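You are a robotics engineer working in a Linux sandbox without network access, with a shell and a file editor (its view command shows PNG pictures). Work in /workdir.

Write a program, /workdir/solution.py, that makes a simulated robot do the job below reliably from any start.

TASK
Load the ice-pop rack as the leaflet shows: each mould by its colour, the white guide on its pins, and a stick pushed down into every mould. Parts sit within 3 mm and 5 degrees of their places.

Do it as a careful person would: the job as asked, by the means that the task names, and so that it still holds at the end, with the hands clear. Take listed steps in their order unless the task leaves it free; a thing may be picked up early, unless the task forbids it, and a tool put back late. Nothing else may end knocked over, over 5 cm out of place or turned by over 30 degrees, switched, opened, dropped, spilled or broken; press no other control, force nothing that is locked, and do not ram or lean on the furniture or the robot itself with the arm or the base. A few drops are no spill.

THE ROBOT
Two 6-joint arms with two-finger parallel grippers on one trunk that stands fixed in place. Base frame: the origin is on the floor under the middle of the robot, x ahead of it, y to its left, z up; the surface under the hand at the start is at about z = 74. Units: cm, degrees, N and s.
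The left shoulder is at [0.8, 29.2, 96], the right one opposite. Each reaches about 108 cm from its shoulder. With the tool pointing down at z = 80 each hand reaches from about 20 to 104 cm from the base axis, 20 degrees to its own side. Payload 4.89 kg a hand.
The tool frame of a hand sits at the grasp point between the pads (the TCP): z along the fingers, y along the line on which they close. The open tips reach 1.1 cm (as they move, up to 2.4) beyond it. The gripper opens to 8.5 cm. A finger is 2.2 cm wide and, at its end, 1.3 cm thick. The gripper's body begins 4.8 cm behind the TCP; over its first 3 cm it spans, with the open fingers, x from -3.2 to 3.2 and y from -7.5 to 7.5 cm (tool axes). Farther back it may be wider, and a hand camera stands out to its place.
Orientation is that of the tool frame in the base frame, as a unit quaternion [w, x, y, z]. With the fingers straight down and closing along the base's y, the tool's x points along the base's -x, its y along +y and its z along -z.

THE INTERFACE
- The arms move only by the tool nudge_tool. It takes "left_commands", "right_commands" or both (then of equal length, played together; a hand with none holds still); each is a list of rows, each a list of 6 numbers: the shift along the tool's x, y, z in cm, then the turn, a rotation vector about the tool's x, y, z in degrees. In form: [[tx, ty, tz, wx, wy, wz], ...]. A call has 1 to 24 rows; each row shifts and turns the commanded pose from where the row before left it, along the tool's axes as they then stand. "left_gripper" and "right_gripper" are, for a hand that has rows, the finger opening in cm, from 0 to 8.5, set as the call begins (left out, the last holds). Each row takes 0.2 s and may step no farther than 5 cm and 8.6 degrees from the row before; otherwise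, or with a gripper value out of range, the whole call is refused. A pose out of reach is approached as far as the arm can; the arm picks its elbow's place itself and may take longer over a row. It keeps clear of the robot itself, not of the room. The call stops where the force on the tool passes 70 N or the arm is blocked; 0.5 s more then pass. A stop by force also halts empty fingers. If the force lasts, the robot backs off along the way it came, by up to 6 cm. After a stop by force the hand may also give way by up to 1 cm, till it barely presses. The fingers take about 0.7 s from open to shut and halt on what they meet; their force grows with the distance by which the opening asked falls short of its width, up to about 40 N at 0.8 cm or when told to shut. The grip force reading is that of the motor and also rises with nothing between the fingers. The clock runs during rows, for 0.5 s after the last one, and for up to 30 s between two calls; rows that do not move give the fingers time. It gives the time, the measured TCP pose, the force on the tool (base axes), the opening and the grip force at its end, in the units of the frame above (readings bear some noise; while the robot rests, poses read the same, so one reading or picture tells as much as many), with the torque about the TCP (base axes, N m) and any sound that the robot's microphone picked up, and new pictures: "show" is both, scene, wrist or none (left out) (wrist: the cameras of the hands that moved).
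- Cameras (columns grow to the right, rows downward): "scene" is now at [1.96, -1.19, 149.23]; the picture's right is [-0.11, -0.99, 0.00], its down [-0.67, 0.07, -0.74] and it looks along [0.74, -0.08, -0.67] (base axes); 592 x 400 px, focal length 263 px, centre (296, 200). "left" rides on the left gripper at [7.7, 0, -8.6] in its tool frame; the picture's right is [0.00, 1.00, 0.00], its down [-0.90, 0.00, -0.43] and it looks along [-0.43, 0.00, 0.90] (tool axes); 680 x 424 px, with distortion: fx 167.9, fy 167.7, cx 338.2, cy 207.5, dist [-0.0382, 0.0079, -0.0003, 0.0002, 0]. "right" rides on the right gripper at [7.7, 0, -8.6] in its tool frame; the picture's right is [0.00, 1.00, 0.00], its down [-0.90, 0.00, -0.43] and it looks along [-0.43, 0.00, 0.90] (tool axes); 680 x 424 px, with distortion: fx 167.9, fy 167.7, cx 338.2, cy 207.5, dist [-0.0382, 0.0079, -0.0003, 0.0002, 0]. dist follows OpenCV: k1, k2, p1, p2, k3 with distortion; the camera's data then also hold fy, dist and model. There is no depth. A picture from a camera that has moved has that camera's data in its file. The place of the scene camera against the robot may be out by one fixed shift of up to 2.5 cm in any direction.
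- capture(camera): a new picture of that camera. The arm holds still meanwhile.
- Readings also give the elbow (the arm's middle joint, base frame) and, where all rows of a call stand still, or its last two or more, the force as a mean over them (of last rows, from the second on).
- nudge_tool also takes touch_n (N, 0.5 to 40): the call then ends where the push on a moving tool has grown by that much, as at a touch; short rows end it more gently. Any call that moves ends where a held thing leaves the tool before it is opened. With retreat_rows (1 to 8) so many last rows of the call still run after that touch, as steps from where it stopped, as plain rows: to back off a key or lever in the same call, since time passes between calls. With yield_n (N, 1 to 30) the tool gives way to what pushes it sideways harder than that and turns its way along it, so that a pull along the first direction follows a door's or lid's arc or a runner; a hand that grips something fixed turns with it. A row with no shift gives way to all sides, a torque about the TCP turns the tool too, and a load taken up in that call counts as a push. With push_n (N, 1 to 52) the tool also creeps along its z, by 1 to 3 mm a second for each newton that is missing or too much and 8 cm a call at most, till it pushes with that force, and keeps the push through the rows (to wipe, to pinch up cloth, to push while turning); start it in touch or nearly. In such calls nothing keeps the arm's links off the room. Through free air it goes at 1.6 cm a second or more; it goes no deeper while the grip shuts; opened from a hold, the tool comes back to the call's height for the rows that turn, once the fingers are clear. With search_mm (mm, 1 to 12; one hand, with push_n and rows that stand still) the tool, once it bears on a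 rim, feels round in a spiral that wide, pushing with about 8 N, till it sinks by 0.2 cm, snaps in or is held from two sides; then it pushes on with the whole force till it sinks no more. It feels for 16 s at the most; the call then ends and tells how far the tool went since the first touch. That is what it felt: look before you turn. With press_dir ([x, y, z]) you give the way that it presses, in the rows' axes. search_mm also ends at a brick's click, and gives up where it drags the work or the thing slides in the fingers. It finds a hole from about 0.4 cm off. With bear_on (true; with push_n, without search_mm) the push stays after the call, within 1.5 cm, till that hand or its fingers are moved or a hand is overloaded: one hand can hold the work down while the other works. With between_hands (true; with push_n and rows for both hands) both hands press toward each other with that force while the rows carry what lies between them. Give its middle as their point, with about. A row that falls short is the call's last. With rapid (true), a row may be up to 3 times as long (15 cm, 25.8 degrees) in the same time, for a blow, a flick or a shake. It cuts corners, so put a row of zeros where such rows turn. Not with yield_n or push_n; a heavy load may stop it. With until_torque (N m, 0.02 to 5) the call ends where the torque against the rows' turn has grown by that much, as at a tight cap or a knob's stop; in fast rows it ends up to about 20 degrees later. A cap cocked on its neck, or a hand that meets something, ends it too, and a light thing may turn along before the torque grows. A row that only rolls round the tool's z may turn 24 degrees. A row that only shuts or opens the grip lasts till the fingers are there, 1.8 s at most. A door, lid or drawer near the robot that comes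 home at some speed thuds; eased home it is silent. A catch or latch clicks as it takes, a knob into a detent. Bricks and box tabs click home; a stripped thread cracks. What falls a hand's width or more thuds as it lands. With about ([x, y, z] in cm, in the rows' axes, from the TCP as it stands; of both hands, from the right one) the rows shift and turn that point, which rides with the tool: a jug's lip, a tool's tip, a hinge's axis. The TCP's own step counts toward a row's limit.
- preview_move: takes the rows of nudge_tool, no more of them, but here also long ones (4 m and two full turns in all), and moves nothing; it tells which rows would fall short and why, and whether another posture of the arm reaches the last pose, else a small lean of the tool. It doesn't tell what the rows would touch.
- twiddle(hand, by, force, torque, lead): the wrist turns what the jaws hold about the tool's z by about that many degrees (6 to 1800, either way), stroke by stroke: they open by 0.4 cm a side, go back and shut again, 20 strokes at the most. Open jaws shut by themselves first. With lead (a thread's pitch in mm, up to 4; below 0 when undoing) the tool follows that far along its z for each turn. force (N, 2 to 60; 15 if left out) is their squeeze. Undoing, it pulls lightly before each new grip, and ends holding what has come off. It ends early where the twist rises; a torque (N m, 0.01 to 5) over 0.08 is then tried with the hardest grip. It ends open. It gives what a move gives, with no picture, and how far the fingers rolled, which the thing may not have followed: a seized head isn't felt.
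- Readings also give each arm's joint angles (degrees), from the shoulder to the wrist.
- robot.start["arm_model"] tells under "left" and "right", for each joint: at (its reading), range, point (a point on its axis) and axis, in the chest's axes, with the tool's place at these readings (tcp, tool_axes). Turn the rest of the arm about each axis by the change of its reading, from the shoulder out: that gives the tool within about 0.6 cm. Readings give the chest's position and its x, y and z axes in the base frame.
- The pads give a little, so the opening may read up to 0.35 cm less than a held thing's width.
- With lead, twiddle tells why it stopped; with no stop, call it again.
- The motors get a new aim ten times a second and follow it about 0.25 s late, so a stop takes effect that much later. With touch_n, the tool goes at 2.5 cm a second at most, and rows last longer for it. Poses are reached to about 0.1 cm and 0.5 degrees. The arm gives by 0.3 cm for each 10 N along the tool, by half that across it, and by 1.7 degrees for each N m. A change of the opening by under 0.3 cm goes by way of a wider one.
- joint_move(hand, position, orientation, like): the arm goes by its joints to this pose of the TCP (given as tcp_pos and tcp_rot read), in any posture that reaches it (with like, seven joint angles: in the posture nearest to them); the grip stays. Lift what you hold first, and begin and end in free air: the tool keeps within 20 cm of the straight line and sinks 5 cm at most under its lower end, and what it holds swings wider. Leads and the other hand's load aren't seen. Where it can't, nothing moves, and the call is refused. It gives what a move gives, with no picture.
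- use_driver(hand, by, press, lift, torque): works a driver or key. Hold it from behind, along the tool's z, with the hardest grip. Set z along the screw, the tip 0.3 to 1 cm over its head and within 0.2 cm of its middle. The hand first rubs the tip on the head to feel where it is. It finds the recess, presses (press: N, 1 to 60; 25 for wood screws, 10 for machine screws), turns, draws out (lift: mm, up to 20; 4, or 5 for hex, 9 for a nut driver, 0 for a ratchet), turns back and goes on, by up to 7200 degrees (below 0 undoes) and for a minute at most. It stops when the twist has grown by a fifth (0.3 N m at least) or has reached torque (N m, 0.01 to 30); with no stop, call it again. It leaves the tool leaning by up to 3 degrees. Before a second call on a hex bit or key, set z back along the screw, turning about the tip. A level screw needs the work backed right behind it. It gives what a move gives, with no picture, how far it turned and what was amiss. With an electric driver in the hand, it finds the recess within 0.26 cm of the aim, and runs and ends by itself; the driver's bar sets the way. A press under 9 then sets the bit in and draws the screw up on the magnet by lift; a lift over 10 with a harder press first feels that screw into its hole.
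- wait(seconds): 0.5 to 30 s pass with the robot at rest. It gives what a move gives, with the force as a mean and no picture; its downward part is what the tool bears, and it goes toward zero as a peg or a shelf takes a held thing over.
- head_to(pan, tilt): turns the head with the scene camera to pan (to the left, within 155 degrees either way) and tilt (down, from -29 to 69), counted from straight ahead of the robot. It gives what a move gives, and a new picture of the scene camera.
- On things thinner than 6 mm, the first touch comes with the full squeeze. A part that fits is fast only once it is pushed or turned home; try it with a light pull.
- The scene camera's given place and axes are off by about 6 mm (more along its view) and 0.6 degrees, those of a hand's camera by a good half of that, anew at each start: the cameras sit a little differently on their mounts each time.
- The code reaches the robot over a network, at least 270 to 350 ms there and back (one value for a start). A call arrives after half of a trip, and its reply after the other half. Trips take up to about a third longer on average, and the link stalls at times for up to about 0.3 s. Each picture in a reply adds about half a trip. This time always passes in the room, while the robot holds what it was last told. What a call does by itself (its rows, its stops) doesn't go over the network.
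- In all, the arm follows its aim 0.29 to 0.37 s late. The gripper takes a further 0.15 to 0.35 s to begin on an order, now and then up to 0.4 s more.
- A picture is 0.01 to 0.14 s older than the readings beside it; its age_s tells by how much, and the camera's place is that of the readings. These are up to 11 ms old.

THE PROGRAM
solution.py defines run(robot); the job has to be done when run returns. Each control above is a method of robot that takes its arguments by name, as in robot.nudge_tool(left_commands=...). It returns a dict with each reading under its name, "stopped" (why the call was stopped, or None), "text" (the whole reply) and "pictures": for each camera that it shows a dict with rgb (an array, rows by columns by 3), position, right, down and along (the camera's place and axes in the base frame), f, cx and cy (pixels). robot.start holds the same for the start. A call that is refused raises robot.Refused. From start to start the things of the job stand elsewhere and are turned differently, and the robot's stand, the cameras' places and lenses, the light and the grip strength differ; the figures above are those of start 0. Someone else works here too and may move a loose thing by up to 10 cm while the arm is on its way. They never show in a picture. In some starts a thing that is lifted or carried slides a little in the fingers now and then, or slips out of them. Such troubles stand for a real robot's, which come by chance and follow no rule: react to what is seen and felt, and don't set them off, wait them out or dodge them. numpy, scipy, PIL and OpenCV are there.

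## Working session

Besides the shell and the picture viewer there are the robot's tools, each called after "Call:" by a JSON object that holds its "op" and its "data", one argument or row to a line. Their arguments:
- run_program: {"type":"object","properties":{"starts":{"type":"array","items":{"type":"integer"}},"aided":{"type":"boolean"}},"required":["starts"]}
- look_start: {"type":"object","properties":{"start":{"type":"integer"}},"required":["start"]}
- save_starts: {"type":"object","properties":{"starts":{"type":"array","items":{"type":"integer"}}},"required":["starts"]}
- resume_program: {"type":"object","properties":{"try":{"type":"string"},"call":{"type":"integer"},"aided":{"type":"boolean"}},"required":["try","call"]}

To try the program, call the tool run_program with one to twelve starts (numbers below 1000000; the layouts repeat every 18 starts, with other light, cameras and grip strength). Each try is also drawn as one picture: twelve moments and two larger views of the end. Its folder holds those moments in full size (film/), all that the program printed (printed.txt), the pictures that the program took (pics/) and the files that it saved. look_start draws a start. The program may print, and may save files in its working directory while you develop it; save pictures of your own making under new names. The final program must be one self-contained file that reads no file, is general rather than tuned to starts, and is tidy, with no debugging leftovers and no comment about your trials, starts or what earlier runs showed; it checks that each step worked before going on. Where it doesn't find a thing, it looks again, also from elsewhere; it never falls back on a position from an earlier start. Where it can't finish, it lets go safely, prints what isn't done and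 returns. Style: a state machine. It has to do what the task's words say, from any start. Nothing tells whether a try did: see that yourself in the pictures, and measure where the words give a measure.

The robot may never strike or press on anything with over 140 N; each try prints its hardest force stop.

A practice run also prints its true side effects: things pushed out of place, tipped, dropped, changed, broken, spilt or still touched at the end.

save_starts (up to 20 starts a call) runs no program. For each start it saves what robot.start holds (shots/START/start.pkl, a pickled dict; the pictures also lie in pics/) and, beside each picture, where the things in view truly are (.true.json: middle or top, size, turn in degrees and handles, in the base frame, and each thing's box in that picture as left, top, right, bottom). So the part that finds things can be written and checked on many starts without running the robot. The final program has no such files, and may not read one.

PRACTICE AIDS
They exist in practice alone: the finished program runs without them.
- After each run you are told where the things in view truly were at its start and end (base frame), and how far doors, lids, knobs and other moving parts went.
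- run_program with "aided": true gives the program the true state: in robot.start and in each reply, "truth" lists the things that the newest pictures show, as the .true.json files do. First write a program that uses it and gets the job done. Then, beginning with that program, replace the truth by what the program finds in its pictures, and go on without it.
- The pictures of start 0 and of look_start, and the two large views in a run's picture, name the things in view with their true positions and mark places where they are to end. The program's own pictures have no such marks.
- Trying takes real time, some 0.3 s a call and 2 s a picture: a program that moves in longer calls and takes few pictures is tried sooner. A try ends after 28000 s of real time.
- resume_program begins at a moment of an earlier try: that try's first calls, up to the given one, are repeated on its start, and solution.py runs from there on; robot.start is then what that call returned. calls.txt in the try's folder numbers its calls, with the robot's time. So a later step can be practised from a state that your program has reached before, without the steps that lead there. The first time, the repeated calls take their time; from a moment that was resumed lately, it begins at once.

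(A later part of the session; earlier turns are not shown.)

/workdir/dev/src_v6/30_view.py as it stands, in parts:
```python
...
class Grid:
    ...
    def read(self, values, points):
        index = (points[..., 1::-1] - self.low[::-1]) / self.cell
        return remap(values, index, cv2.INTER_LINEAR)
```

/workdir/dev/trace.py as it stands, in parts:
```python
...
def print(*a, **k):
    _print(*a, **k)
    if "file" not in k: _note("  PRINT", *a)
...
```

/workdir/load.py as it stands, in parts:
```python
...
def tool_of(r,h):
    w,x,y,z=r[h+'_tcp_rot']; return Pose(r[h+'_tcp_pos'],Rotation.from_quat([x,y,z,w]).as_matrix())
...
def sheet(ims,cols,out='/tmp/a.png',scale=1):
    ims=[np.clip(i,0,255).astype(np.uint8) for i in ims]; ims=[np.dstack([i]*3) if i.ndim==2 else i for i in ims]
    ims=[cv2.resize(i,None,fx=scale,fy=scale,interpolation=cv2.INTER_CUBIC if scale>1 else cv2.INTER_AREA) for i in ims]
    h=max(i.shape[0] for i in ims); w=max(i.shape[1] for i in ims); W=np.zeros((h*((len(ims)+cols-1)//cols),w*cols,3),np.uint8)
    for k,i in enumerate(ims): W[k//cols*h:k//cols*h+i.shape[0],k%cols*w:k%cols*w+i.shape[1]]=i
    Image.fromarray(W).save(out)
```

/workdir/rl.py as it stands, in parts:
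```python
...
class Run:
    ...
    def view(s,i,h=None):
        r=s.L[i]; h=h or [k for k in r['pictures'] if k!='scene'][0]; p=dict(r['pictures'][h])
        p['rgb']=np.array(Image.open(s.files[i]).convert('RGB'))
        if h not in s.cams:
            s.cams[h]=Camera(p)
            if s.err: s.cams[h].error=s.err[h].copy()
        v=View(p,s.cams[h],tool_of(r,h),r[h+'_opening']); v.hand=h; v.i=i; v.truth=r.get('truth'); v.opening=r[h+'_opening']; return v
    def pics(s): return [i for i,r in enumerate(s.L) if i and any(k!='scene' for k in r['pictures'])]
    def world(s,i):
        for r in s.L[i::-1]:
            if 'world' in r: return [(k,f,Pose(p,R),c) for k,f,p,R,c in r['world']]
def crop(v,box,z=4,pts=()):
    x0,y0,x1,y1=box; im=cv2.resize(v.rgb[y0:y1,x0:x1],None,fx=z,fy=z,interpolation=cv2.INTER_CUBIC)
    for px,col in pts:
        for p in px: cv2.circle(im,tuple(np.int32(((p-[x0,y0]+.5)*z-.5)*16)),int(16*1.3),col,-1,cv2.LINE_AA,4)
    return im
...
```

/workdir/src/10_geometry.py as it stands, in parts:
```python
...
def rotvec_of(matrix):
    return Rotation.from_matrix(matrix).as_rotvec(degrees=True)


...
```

```bash
cd /workdir && export OMP_NUM_THREADS=1 && awk '{n=substr($1,2)+0} n>=412 && n<=437' runs/027_start123/trace.txt | sed -E 's/ +/ /g' | cut -c1-210; cat > t62.py <<'EOF'
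exec(open('/workdir/rl.py').read())
R=Run('027_start123')
for i in list(range(415,430)):
    r=R.L[i]; t=tool_of(r,'left'); print(i,t.p,rotvec_of(t.R),r['left_contact_force'],r['left_opening'],(r['stopped'] or '')[:20],bool(r['pictures']))
for i in (415,417,424,431):
    if not R.L[i]['pictures']: continue
    for t in R.L[i]['truth']:
        if 'guide' in t['name'] or 'rack' in t['name'] or ('stick' in t['name'] and t['centre'][2]>88): print(i,t['name'],t['centre'],t['yaw'],t['tilt'])
print([ (k,p.p,p.yaw) for k,f,p,c in R.world(416) if k in('rack','guide')])
ids=[i for i in R.pics() if 414<i<432]
sheet([crop(R.view(i),(250,120,430,300),3) for i in ids],3); print(ids)
EOF
python3 t62.py
```

```text
[414 1678] GRASP -> CARRY cpu 0.8 
[415 1683] track_tip stick True err [0.01 0.06 0.02] lean 0.5/179 dyaw -0.1 local [ 6.97 -0.04 9.01]
[415 1683] track rack True 1.00/62 d[ 0.49 0.02 -0. 0. 0. 0.14] err [ 0. 0.46 -0. ] lean 0.0/0 dyaw 0.3
[415 1683] CARRY -> INSERT cpu 0.2 
[420 1694] press True 10.86->10.85 [0. 0.2 4.3]
[420 1694] PRINT The stick stopped 6.9 cm above its place.
[421 1697] INSERT -> CARRY cpu 0.1 
[422 1699] track_tip stick True err [-0.04 -0.05 0.09] lean 0.1/180 dyaw 0.2 local [ 6.95 -0. 9.03]
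[422 1699] track rack True 1.00/62 d[-0.01 -0. -0. 0. 0. 0.02] err [ 0. 0.45 -0. ] lean 0.0/0 dyaw 0.3
[422 1699] CARRY -> INSERT cpu 0.1 
[427 1710] press True 10.84->10.83 [-0.3 0.1 3.6]
[427 1710] PRINT The stick stopped 6.8 cm above its place.
[428 1712] INSERT -> CARRY cpu 0.1 
[429 1714] track_tip stick True err [-0.03 -0.02 0.05] lean 0.0/180 dyaw 0.1 local [ 6.97 -0.04 9.01]
[429 1714] track rack True 1.00/62 d[ 0. 0.01 -0. -0. 0. -0.03] err [-0.01 0.46 -0. ] lean 0.0/0 dyaw 0.2
[429 1714] CARRY -> INSERT cpu 0.1 
[435 1727] press True 10.84->10.84 [-0.1 0.3 2.7] [-0.1 0.4 6.5]
[435 1727] PRINT The stick stopped 6.8 cm above its place.
[436 1730] INSERT -> CARRY cpu 0.1 
[437 1732] track_tip stick True err [-0.05 0.01 0.02] lean 0.2/180 dyaw 0.1 local [ 6.99 -0.08 8.99]
[437 1732] track rack True 1.00/62 d[ 0.03 0.01 -0. 0. 0. 0.01] err [-0.01 0.49 -0. ] lean 0.0/0 dyaw 0.3
[437 1732] CARRY -> INSERT cpu 0.1 
415 [ 73.95   2.87 101.96] [100.7   95.2  -46.45] [-0.8, 0.9, -0.4] 0.99  True
416 [ 77.11  -2.61 101.91] [100.2   95.32 -46.89] [0.1, 0.1, 0.8] 0.99  False
417 [77.08 -2.58 98.15] [100.2   95.32 -46.89] [-0.4, 0.0, 0.7] 0.99  True
418 [77.07 -2.59 97.74] [100.2   95.32 -46.89] [0.0, 0.4, 0.6] 0.99  False
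419 [77.06 -2.68 95.98] [ 99.96  95.23 -46.85] [0.8, 0.5, 2.3] 0.99 stopped in row 11 (l False
420 [77.05 -2.68 95.97] [100.03  95.15 -46.96] [-1.0, -0.5, 3.5] 0.99  False
421 [ 77.07  -2.64 101.79] [100.15  95.42 -46.87] [0.7, -0.9, -0.2] 0.99  False
422 [ 73.98   3.41 101.82] [100.15  95.42 -46.87] [-0.3, 0.1, 0.1] 0.99  True
423 [ 77.06  -2.67 101.92] [100.15  95.42 -46.87] [-0.4, 0.2, -1.3] 0.99  False
424 [77.06 -2.64 98.19] [100.15  95.42 -46.87] [0.3, -0.2, 1.1] 0.99  True
425 [76.97 -2.61 97.7 ] [100.15  95.42 -46.87] [-0.1, -0.6, 0.2] 0.99  False
426 [77.   -2.63 95.96] [100.08  95.35 -46.83] [-0.6, 0.6, 0.8] 0.99 stopped in row 11 (l False
427 [77.   -2.62 95.95] [100.03  95.15 -46.96] [-0.9, -0.7, 3.1] 0.99  False
428 [ 77.    -2.7  101.81] [100.2   95.32 -46.89] [-0.9, 0.6, -0.6] 0.99  False
429 [ 73.83   3.33 101.98] [100.2   95.32 -46.89] [-0.8, 0.8, 0.1] 0.99  True
415 ice-pop rack [73.1, -13.6, 79.9] -93.0 0
415 slotted stick guide [73.1, -13.6, 85.9] 87.0 0
415 ice-pop stick [73.8, 0.4, 96.5] -93.0 179
417 ice-pop rack [73.1, -13.6, 79.9] -93.0 0
417 slotted stick guide [73.1, -13.6, 85.9] 87.0 0
417 ice-pop stick [77.0, -5.0, 92.7] -93.0 180
424 ice-pop rack [73.1, -13.6, 79.9] -93.0 0
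424 slotted stick guide [73.1, -13.6, 85.9] 87.0 0
424 ice-pop stick [76.9, -5.1, 92.7] -93.0 180
431 ice-pop rack [73.1, -13.6, 79.9] -93.0 0
431 slotted stick guide [73.1, -13.6, 85.9] 87.0 0
431 ice-pop stick [77.0, -5.1, 92.6] -92.0 180
[('rack', array([ 73.1 , -13.14,  74.  ]), 87.26047064029109), ('guide', array([ 73.1 , -13.14,  84.2 ]), 87.26047064029109)]
[415, 417, 422, 424, 429, 431]
```

View /tmp/a.png

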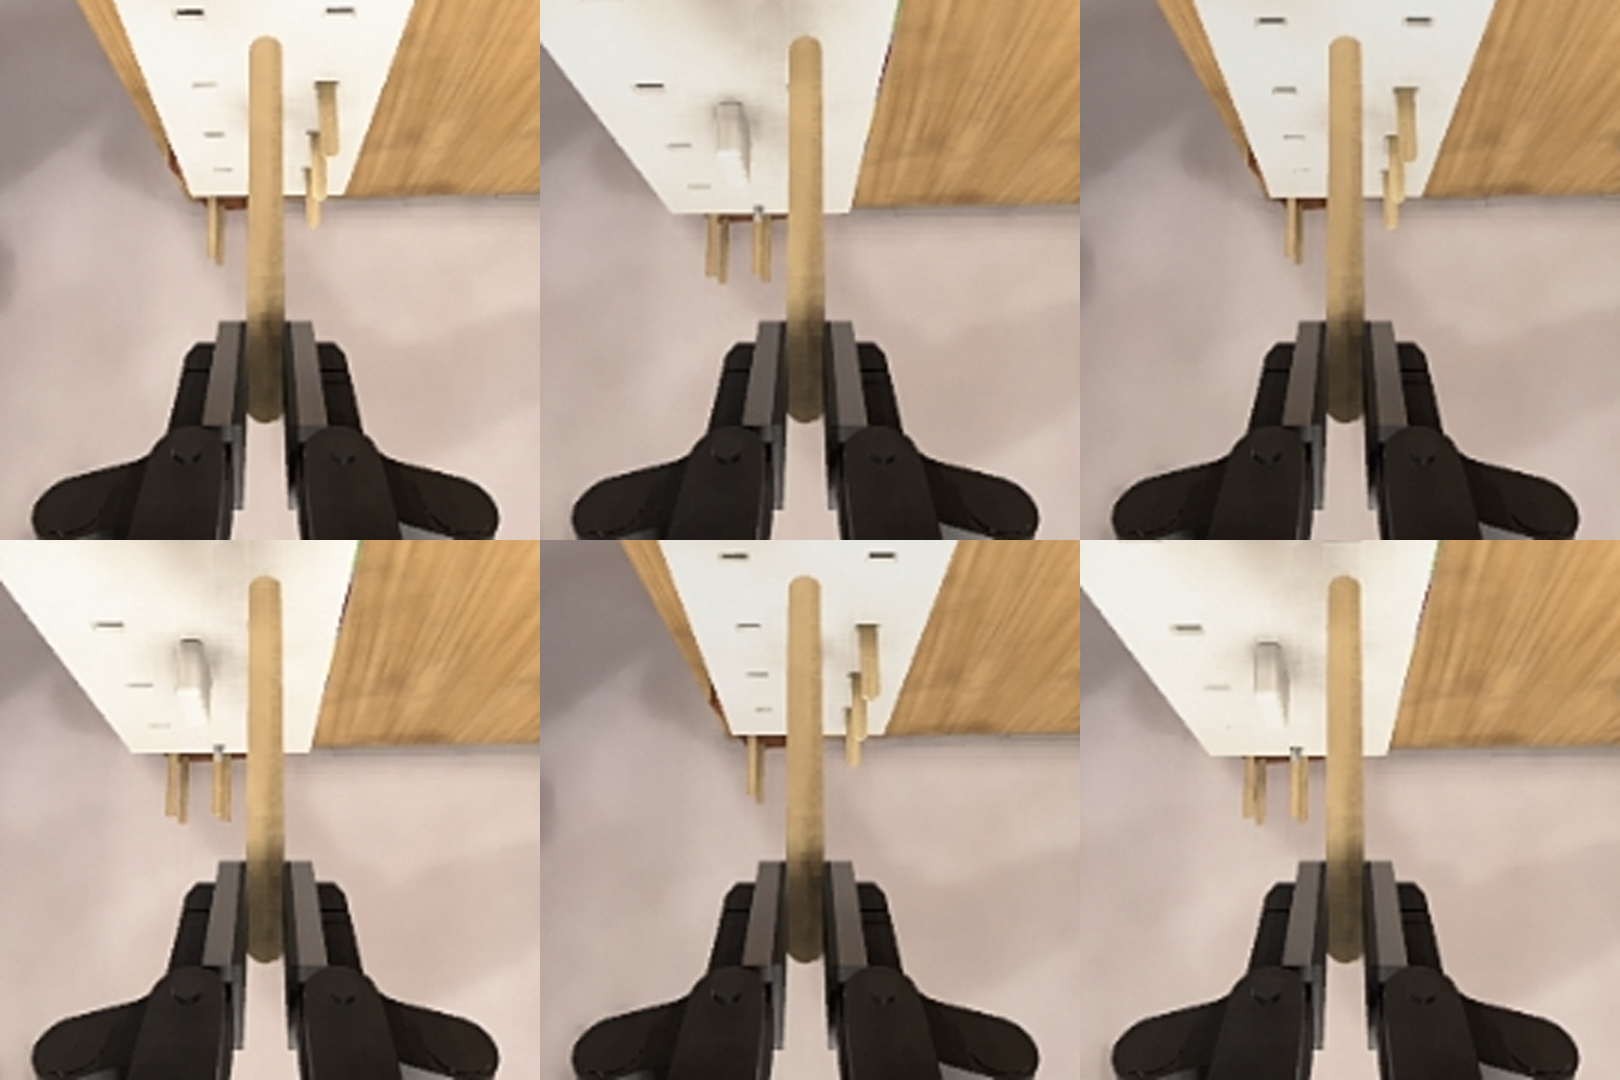

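```bash
cd /workdir; wc -l src/*; cat build.sh; cat sub.py; cat src/60_job.py
```

```text
   207 src/10_geometry.py
    93 src/20_arm.py
    97 src/30_view.py
   288 src/32_edges.py
    47 src/34_table.py
   145 src/35_fallen.py
    27 src/35_sticks.py
   277 src/36_world.py
   500 src/40_plan.py
    87 src/50_rig.py
    57 src/52_body.py
   386 src/60_job.py
  2211 total
#!/bin/bash
# build.sh [dev files...]: solution.py = src/*.py (+ dev files)
cd /workdir
python3 - "$@" <<'PY'
import sys, glob, ast
parts = [open(f).read().strip("\n") for f in sorted(glob.glob("src/*.py")) + sys.argv[1:]]
text = "\n\n\n".join(parts) + "\n"
ast.parse(text)
open("solution.py", "w").write(text)
PY
wc -l solution.py
def sub(path,a,b):
    path='/workdir/'+path; s=open(path).read(); assert s.count(a)==1,(path,a,s.count(a)); open(path,'w').write(s.replace(a,b))


# ------------------------------------------------------------------------------- the job

OVERVIEWS = [(hand, Pose((x, y, 104), tool_axes(0, 0))) for hand, y in (("left", 20), ("right", -20)) for x in (64, 86)]
SIDE_VIEWS = [(hand, Pose((x, y, 100), tool_axes(0, tilt)))
              for hand, y in (("right", -32), ("right", 0), ("left", 6), ("left", 34))
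              for x, tilt in ((72, 0), (90, 20))]
ROUND_ABOUT = (70, 0, -70)
TRIAL_OFFSETS = [(0, 0), (0, 0), (0.3, 0), (-0.3, 0), (0, 0.25), (0, -0.25)]
MOST_SETBACKS = 30
GUARD = 8.0               # N that end a descent through what should be free air
GIVE = 0.015              # cm that the arm gives for each N across the tool


class State(Enum):
    SURVEY = "survey"
    CHOOSE = "choose"
    APPROACH = "approach"
    GRASP = "grasp"
    DRAG = "drag"
    CARRY = "carry"
    INSERT = "insert"
    RELEASE = "release"
    TURN_BACK = "turn_back"
    LET_GO = "let_go"
    SEARCH = "search"
    INSPECT = "inspect"
    LEAVE = "leave"
    DONE = "done"


class Job:
    """The state machine: each state is a method that returns the next state."""

    def __init__(self, robot):
        self.world = World()
        self.body = Body(robot, self.world)
        self.rig, self.planner = self.body.rig, self.body.planner
        self.transfer = None
        self.source = None        # the tool's pose over where the thing in the hand was taken from
        self.setbacks = 0
        self.sought = set()

    def run(self):
        state = State.SURVEY
        while state is not State.DONE:
            state = getattr(self, state.value)()

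    def setback(self, trouble, state):
        print(trouble)
        self.setbacks += 1
        return state if self.setbacks < MOST_SETBACKS else State.LEAVE

    def elsewhere(self, stations):
        """The stations, moved aside once there were setbacks, so that no look is the same as before."""
        aside = turn_z(100 * self.setbacks) @ (4, 0, 0) * (self.setbacks > 0)
        return [(hand, pose.shifted(aside)) for hand, pose in stations]

    # ---- shorthands for the transfer in hand

    @property
    def thing(self):
        return self.transfer.thing

    @property
    def hand(self):
        return self.transfer.grasp.hand

    @property
    def how(self):
        return HANDLING[self.thing.kind]

    def loaded(self):
        return self.transfer is not None and bool(self.body.load(self.hand))

    def holding(self):
        return self.rig.grips(self.hand, self.transfer.grasp.width)

    def withdraw(self, up=UP, **options):
        return self.rig.rise(self.hand, self.transfer.grasp.carry, up, **options)

    def foot_height(self):
        return (self.rig.pose(self.hand) @ self.thing.local).p[2] - TABLE_Z

    def in_place(self, tool, slack, least=0.5):
        """Whether the newest picture shows the thing where that pose of the tool grips it; else draw back."""
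        thing, grasp = self.thing, self.transfer.grasp
        there = self.world.track(thing, self.body.view(self.hand), least)
        if there is not False and math.dist(grasp.on(thing.pose).p, tool.p) < slack:
            return True
        self.withdraw(grasp.way(thing.pose))
        if there is False:
            self.world.forget(thing.root)
        return False

    def missed(self):
        """Draw back from a thing that couldn't be taken; it is sought anew, with what it stands in."""
        thing = self.thing
        self.withdraw(self.transfer.grasp.way(thing.pose))
        self.planner.blame(self.transfer)
        self.world.forget(thing.root if thing.root is not thing and len(self.planner.blamed[thing]) % 2 else thing)
        return self.setback(f"The {thing.name} wasn't gripped.", State.CHOOSE)

    def lost(self):
        self.thing.put(self.rig.pose(self.hand) @ self.thing.local)
        self.world.forget(self.thing)
        self.withdraw()
        return self.setback(f"The {self.thing.name} left the fingers.", State.CHOOSE)

    # ---- the states

    def survey(self):
        """Find all parts, the cameras' mounts, the colours and the free parts of the table."""
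        world, body = self.world, self.body
        views = body.views_from(self.elsewhere(OVERVIEWS))
        if not world.find_missing(views):
            views += body.views_from(self.elsewhere(SIDE_VIEWS))
            world.find_missing(views)
        world.table = Table(views, world.things())
        if world.rack.pose is not None:
            views += body.views_of(world.rack.pose(TOP["rack"] * UP), ["right"], ROUND_ABOUT)
        for thing in (world.guide, world.holder):
            views += body.views_of(thing.pose.p, ["right"], distance=28) if thing.pose else []
        if world.moulds:
            middle = np.mean([mould.pose(TOP["mould"] * UP) for mould in world.moulds], 0)
            views += body.views_of(middle, ["left"], ROUND_ABOUT, distance=21)
        world.calibrate(views, list(body.cameras.values()))
        if not world.find_missing(views):
            self.setbacks += MOST_SETBACKS // 4
            return self.setback("Not all parts were found.", State.SURVEY)
        world.read_colours(views)
        world.table = Table(views, world.things())
        return State.CHOOSE

    def choose(self):
        """Plan the next transfer, in the leaflet's order."""
        steps = self.world.steps_left()
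        if self.world.missing.keys() - self.sought:
            return State.SEARCH
        if self.world.rack.pose is None:
            return State.LEAVE
        if self.loaded():
            return State.CARRY
        if not steps:
            return State.INSPECT
        self.transfer = self.planner.plan(steps)
        if self.transfer:
            return State.APPROACH
        for thing in steps[0]:
            self.world.forget(thing.root)
        self.sought.clear()
        self.setbacks += MOST_SETBACKS // 3
        return self.setback(f"No way was found to move the {steps[0][0].name}.", State.CHOOSE)

    def approach(self):
        """Bring the open hand over the thing and down, looking each time whether it is still there."""
        thing, grasp = self.thing, self.transfer.grasp
        planned = thing.pose
        if not self.body.travel(self.hand, grasp.over(planned), grasp.opening, look=True):
            self.planner.blame(self.transfer)
            return self.setback(f"The hand didn't get to the {thing.name}.", State.CHOOSE)
        if self.in_place(grasp.on(planned), 1.0):
            tool = grasp.on(thing.pose).shifted(self.how.look * grasp.way(thing.pose))
            if not self.rig.move(self.hand, tool, step=2.0, rest=2, touch=GUARD, look=True):
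                return self.missed()
            if self.in_place(grasp.on(planned), 1.0):
                return State.GRASP
        return self.setback(f"The {thing.name} isn't where it was.", State.CHOOSE)

    def grasp(self):
        """Close on the thing and lift it."""
        thing, grasp, hand = self.thing, self.transfer.grasp, self.hand
        tool, up, origin = grasp.on(thing.pose), grasp.way(thing.pose), (thing.local, thing.carrier)
        if not self.reach(tool, up):
            return self.missed()
        if not grasp.width:
            return State.DRAG
        if not self.in_place(tool, 0.5, least=0.3):
            return self.setback(f"The {thing.name} isn't where it was.", State.CHOOSE)
        miss = self.rig.pose(hand).inverse()(tool.p)
        self.rig.set_fingers(hand, 0.0)
        if self.holding():
            thing.local, thing.carrier = grasp.tool.inverse().shifted(miss * [1, 0, 1]), self.body.grippers[hand]
            if self.lift(tool.p[2] + LIFT_OFF, up) and self.step_aside() and self.lift(grasp.carry, up):
                self.source = self.rig.aim[hand]
                return State.CARRY
            if not self.holding():
                return self.lost()
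            self.rig.move(hand, tool, step=1.0, touch=4.0)
            thing.local, thing.carrier = origin
        self.rig.set_fingers(hand, grasp.opening)
        return self.missed()

    def reach(self, tool, up):
        """Bring the open fingers round the thing; round one that lies, on till they touch what it lies on."""
        hand, depths = self.hand, np.linspace(0, self.how.look - 1.0, 11)
        self.rig.move(hand, tool.shifted(depths[-1] * up))
        free = self.rig.sink(hand, depths[1:], 4.0, up)
        if not self.transfer.grasp.low:
            return free and self.rig.move(hand, tool, rest=2, look=True)
        if free:
            self.rig.sink(hand, np.arange(0.1, 1.25, 0.1), 2.0, up)
        return (self.rig.pose(hand).p - tool.p) @ up < 0.4

    def lift(self, height, up):
        """Lift the thing; False where it stays behind or something else comes along with it."""
        self.rig.rise(self.hand, height, up, rest=5)
        return self.holding() and -self.rig.force(self.hand)[2] < self.how.weight + 1.2

    def step_aside(self):
        aside = self.transfer.grasp.aside
        return not any(aside) or self.rig.move(self.hand, self.rig.aim[self.hand].shifted(aside), step=0.5, touch=4.0)

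    def drag(self):
        """Press on the thing with the shut fingers and draw it along; then it is sought anew."""
        thing, goal = self.thing, self.transfer.goal
        pressing = self.rig.aim[self.hand].raised(-0.15)
        self.rig.move(self.hand, pressing, rest=2)
        self.rig.move(self.hand, pressing.shifted(goal.pose.p - thing.pose.p), step=0.5, touch=GUARD)
        self.withdraw()
        self.planner.blame(self.transfer)
        thing.put(goal.pose)
        self.world.forget(thing)
        return self.setback(f"The {thing.name} had to be dragged.", State.CHOOSE)

    def carry(self):
        """Bring the thing near its goal and measure both; once more where it had moved in the fingers."""
        for _ in range(3):
            arrived = self.body.travel(self.hand, self.planner.lookout(self.transfer), look=True)
            if not self.holding():
                return self.lost()
            if not arrived:
                return self.setback(f"The {self.thing.name} didn't get to its goal.", State.TURN_BACK)
            foot, trouble = self.thing.local.p, self.take_sight()
            if trouble or math.dist(foot, self.thing.local.p) < 0.8:
                return trouble or State.INSERT
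        return State.INSERT

    def take_sight(self):
        """Measure the thing in the fingers and what it goes into; gives the next state where that has gone."""
        view, grasp, target = self.body.view(self.hand), self.transfer.grasp, self.transfer.goal.carrier
        if self.thing.kind != "stick":
            self.world.track_held(self.thing, view, grasp)
        elif target is self.world.rack:
            self.world.track_tip(self.thing, view, grasp)
        if target and self.world.track(target, view) is False:
            self.withdraw()
            self.world.forget(target)
            return self.setback(f"The {target.name} isn't where it was.", State.CHOOSE)
        return None

    def insert(self):
        """Lower the thing till it stands at its goal; where it meets something sooner, draw back and try anew."""
        thing, hand, transfer = self.thing, self.hand, self.transfer
        hover, thin = transfer.entry + self.how.hover, thing.kind == "stick"
        self.rig.move(hand, transfer.tool_for(self.how.carry), step=3.0)
        free = self.rig.move(hand, transfer.tool_for(hover), step=2.0, rest=2, touch=GUARD, look=True)
        if not self.holding():
            return self.lost()
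        if not free:
            self.withdraw()
            return self.setback(f"Something is in the way of the {thing.name}.", State.TURN_BACK)
        trouble = None if thin else self.take_sight()
        if trouble:
            return trouble
        self.rig.move(hand, transfer.tool_for(hover - 0.4, TRIAL_OFFSETS[transfer.tries]), rest=2)
        self.lower()
        if not self.holding():
            return self.lost()
        height = self.foot_height()
        if height < transfer.seat + (2.2 if thin else 0.5):
            return State.RELEASE
        print(f"The {thing.name} stopped {height - transfer.seat:.1f} cm above its place.")
        if thin and 0.6 < abs(height - transfer.entry + 0.3) < 2.3:
            thing.local = thing.local @ Pose((transfer.entry - height) * UP)
        self.withdraw()
        transfer.tries += 1
        if transfer.tries < len(TRIAL_OFFSETS):
            return State.CARRY
        return self.setback(f"The {thing.name} didn't go into its place.", State.TURN_BACK)

    def lower(self):
        """Down till the thing bears on something, slowly where it enters and where it arrives."""
        seat, entry = self.transfer.seat, self.transfer.entry
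        heights = [self.foot_height()]
        while heights[-1] > seat - 0.5:
            slow = entry - 1.2 < heights[-1] < entry + 1.0 or heights[-1] < seat + 1.1
            heights.append(heights[-1] - (0.15 if slow else 0.45))
        unloaded = self.rig.force(self.hand)
        for _ in range(6):
            depths = self.foot_height() - np.array(heights)
            self.rig.sink(self.hand, depths[depths > 0.05], self.how.touch)
            if not self.holding() or self.press(unloaded) or self.foot_height() < seat - 0.9:
                return

    def press(self, unloaded):
        """A few small steps down that give way to sideways pushes; True where the thing bears."""
        push = np.zeros(3)
        for _ in range(4):
            self.rig.move(self.hand, self.rig.aim[self.hand].shifted(GIVE * push * [1, 1, 0] - 0.15 * UP), rest=3)
            push = self.rig.force(self.hand) - unloaded
            if push[2] > min(max(self.how.touch, 1.5 * math.hypot(*push[:2])), 3 * self.how.touch):
                return True
        return False

    def release(self):
        """Let go, draw back and see whether the thing stands where it should.

        A thing that wasn't felt to be home counts as loose, and so is put in once more.
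        """
        thing, goal = self.thing, self.transfer.goal
        home = self.foot_height() < self.transfer.seat - self.transfer.short + 0.5
        self.rig.set_fingers(self.hand, self.transfer.grasp.opening)
        thing.put(goal.pose, goal.carrier if home else None)
        self.withdraw(rest=2, look=True)
        if self.transfer.ends_lying or self.world.stands(thing, self.body.view(self.hand)) is False:
            self.world.forget(thing)
            return self.setback(f"The {thing.name} doesn't stand where it was let go.", State.CHOOSE)
        return State.CHOOSE if home else self.setback(f"The {thing.name} may not be home.", State.CHOOSE)

    def turn_back(self):
        """Choose a place to set the thing down, so that it can be taken another way."""
        self.planner.blame(self.transfer)
        back = self.planner.way_back(self.transfer) if self.transfer.goal.carrier is self.world.rack else None
        self.transfer = back or self.transfer
        return State.CARRY if back else State.LET_GO

    def let_go(self):
        """Take the thing back to where it came from, lower it till it bears and open the fingers."""
        self.body.travel(self.hand, self.source)
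        self.rig.sink(self.hand, np.arange(0.4, self.foot_height() + 0.8, 0.4), self.how.touch)
        self.rig.set_fingers(self.hand, self.transfer.grasp.opening)
        return self.lost()

    def search(self):
        """Look for a thing that has been moved or lost: round where it was, then all over the table."""
        world, body = self.world, self.body
        wanted = [thing for thing in world.missing if thing not in self.sought]
        thing = min(wanted, key=lambda thing: thing.kind == "stick")
        middle = world.missing[thing].p * [1, 1, 0] + (TABLE_Z + 4) * UP
        if (self.look_for(thing, body.views_round(middle, 13, 27, 30 * self.setbacks), middle, (20, 20))
                or self.look_for(thing, body.views_from(self.elsewhere(OVERVIEWS + SIDE_VIEWS)))):
            del world.missing[thing]
            return State.CHOOSE
        self.sought.add(thing)
        return self.setback(f"The {thing.name} wasn't found again.", State.CHOOSE)

    def look_for(self, thing, views, middle=WORK_MIDDLE, radius=WORK_RADIUS):
        """Seek the thing upright in the views; else guess how it has fallen, and check that from closer by."""
        if not views or self.world.find(thing, views, middle, radius):
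            return bool(views)
        pose, close = self.world.guess(thing, views, middle, radius) if thing.kind in HANDLING else None, []
        for bearing in (45, 0) if pose else ():
            centre = pose(SIZE[thing.kind][2] / 2 * UP)
            close += self.body.views_round(centre, 10, 21, bearing)
            pose = self.world.guess(thing, close or views, centre, (8, 8))
            if self.world.accept(thing, pose, close or views):
                return True
        return thing.kind == "stick" and self.world.find_in_slot(thing, views, least=0.1)

    def inspect(self):
        """See that every stick stands in its slot; one that doesn't show from two sides is sought."""
        unseen = self.world.sticks
        for bearing in (0, 45):
            views = self.body.views_round(self.world.rack.pose(GUIDE_SEAT * UP), 14, 22, bearing)
            unseen = [stick for stick in self.world.sticks_not_seen(views) if stick in unseen] if views else []
            if not unseen:
                return State.LEAVE
        self.world.forget(unseen[0])
        self.setbacks += MOST_SETBACKS // 6
        return self.setback("A stick doesn't show in its slot.", State.CHOOSE)

    def leave(self):
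        """Take the hands away and tell what isn't done."""
        if self.loaded():
            return State.LET_GO
        for hand in HANDS:
            self.body.park(hand)
        left = [thing.name for step in self.world.steps_left() for thing in step]
        print("Not in the rack: " + ", ".join(left) if left else "The rack is loaded.")
        return State.DONE


def run(robot):
    Job(robot).run()
```

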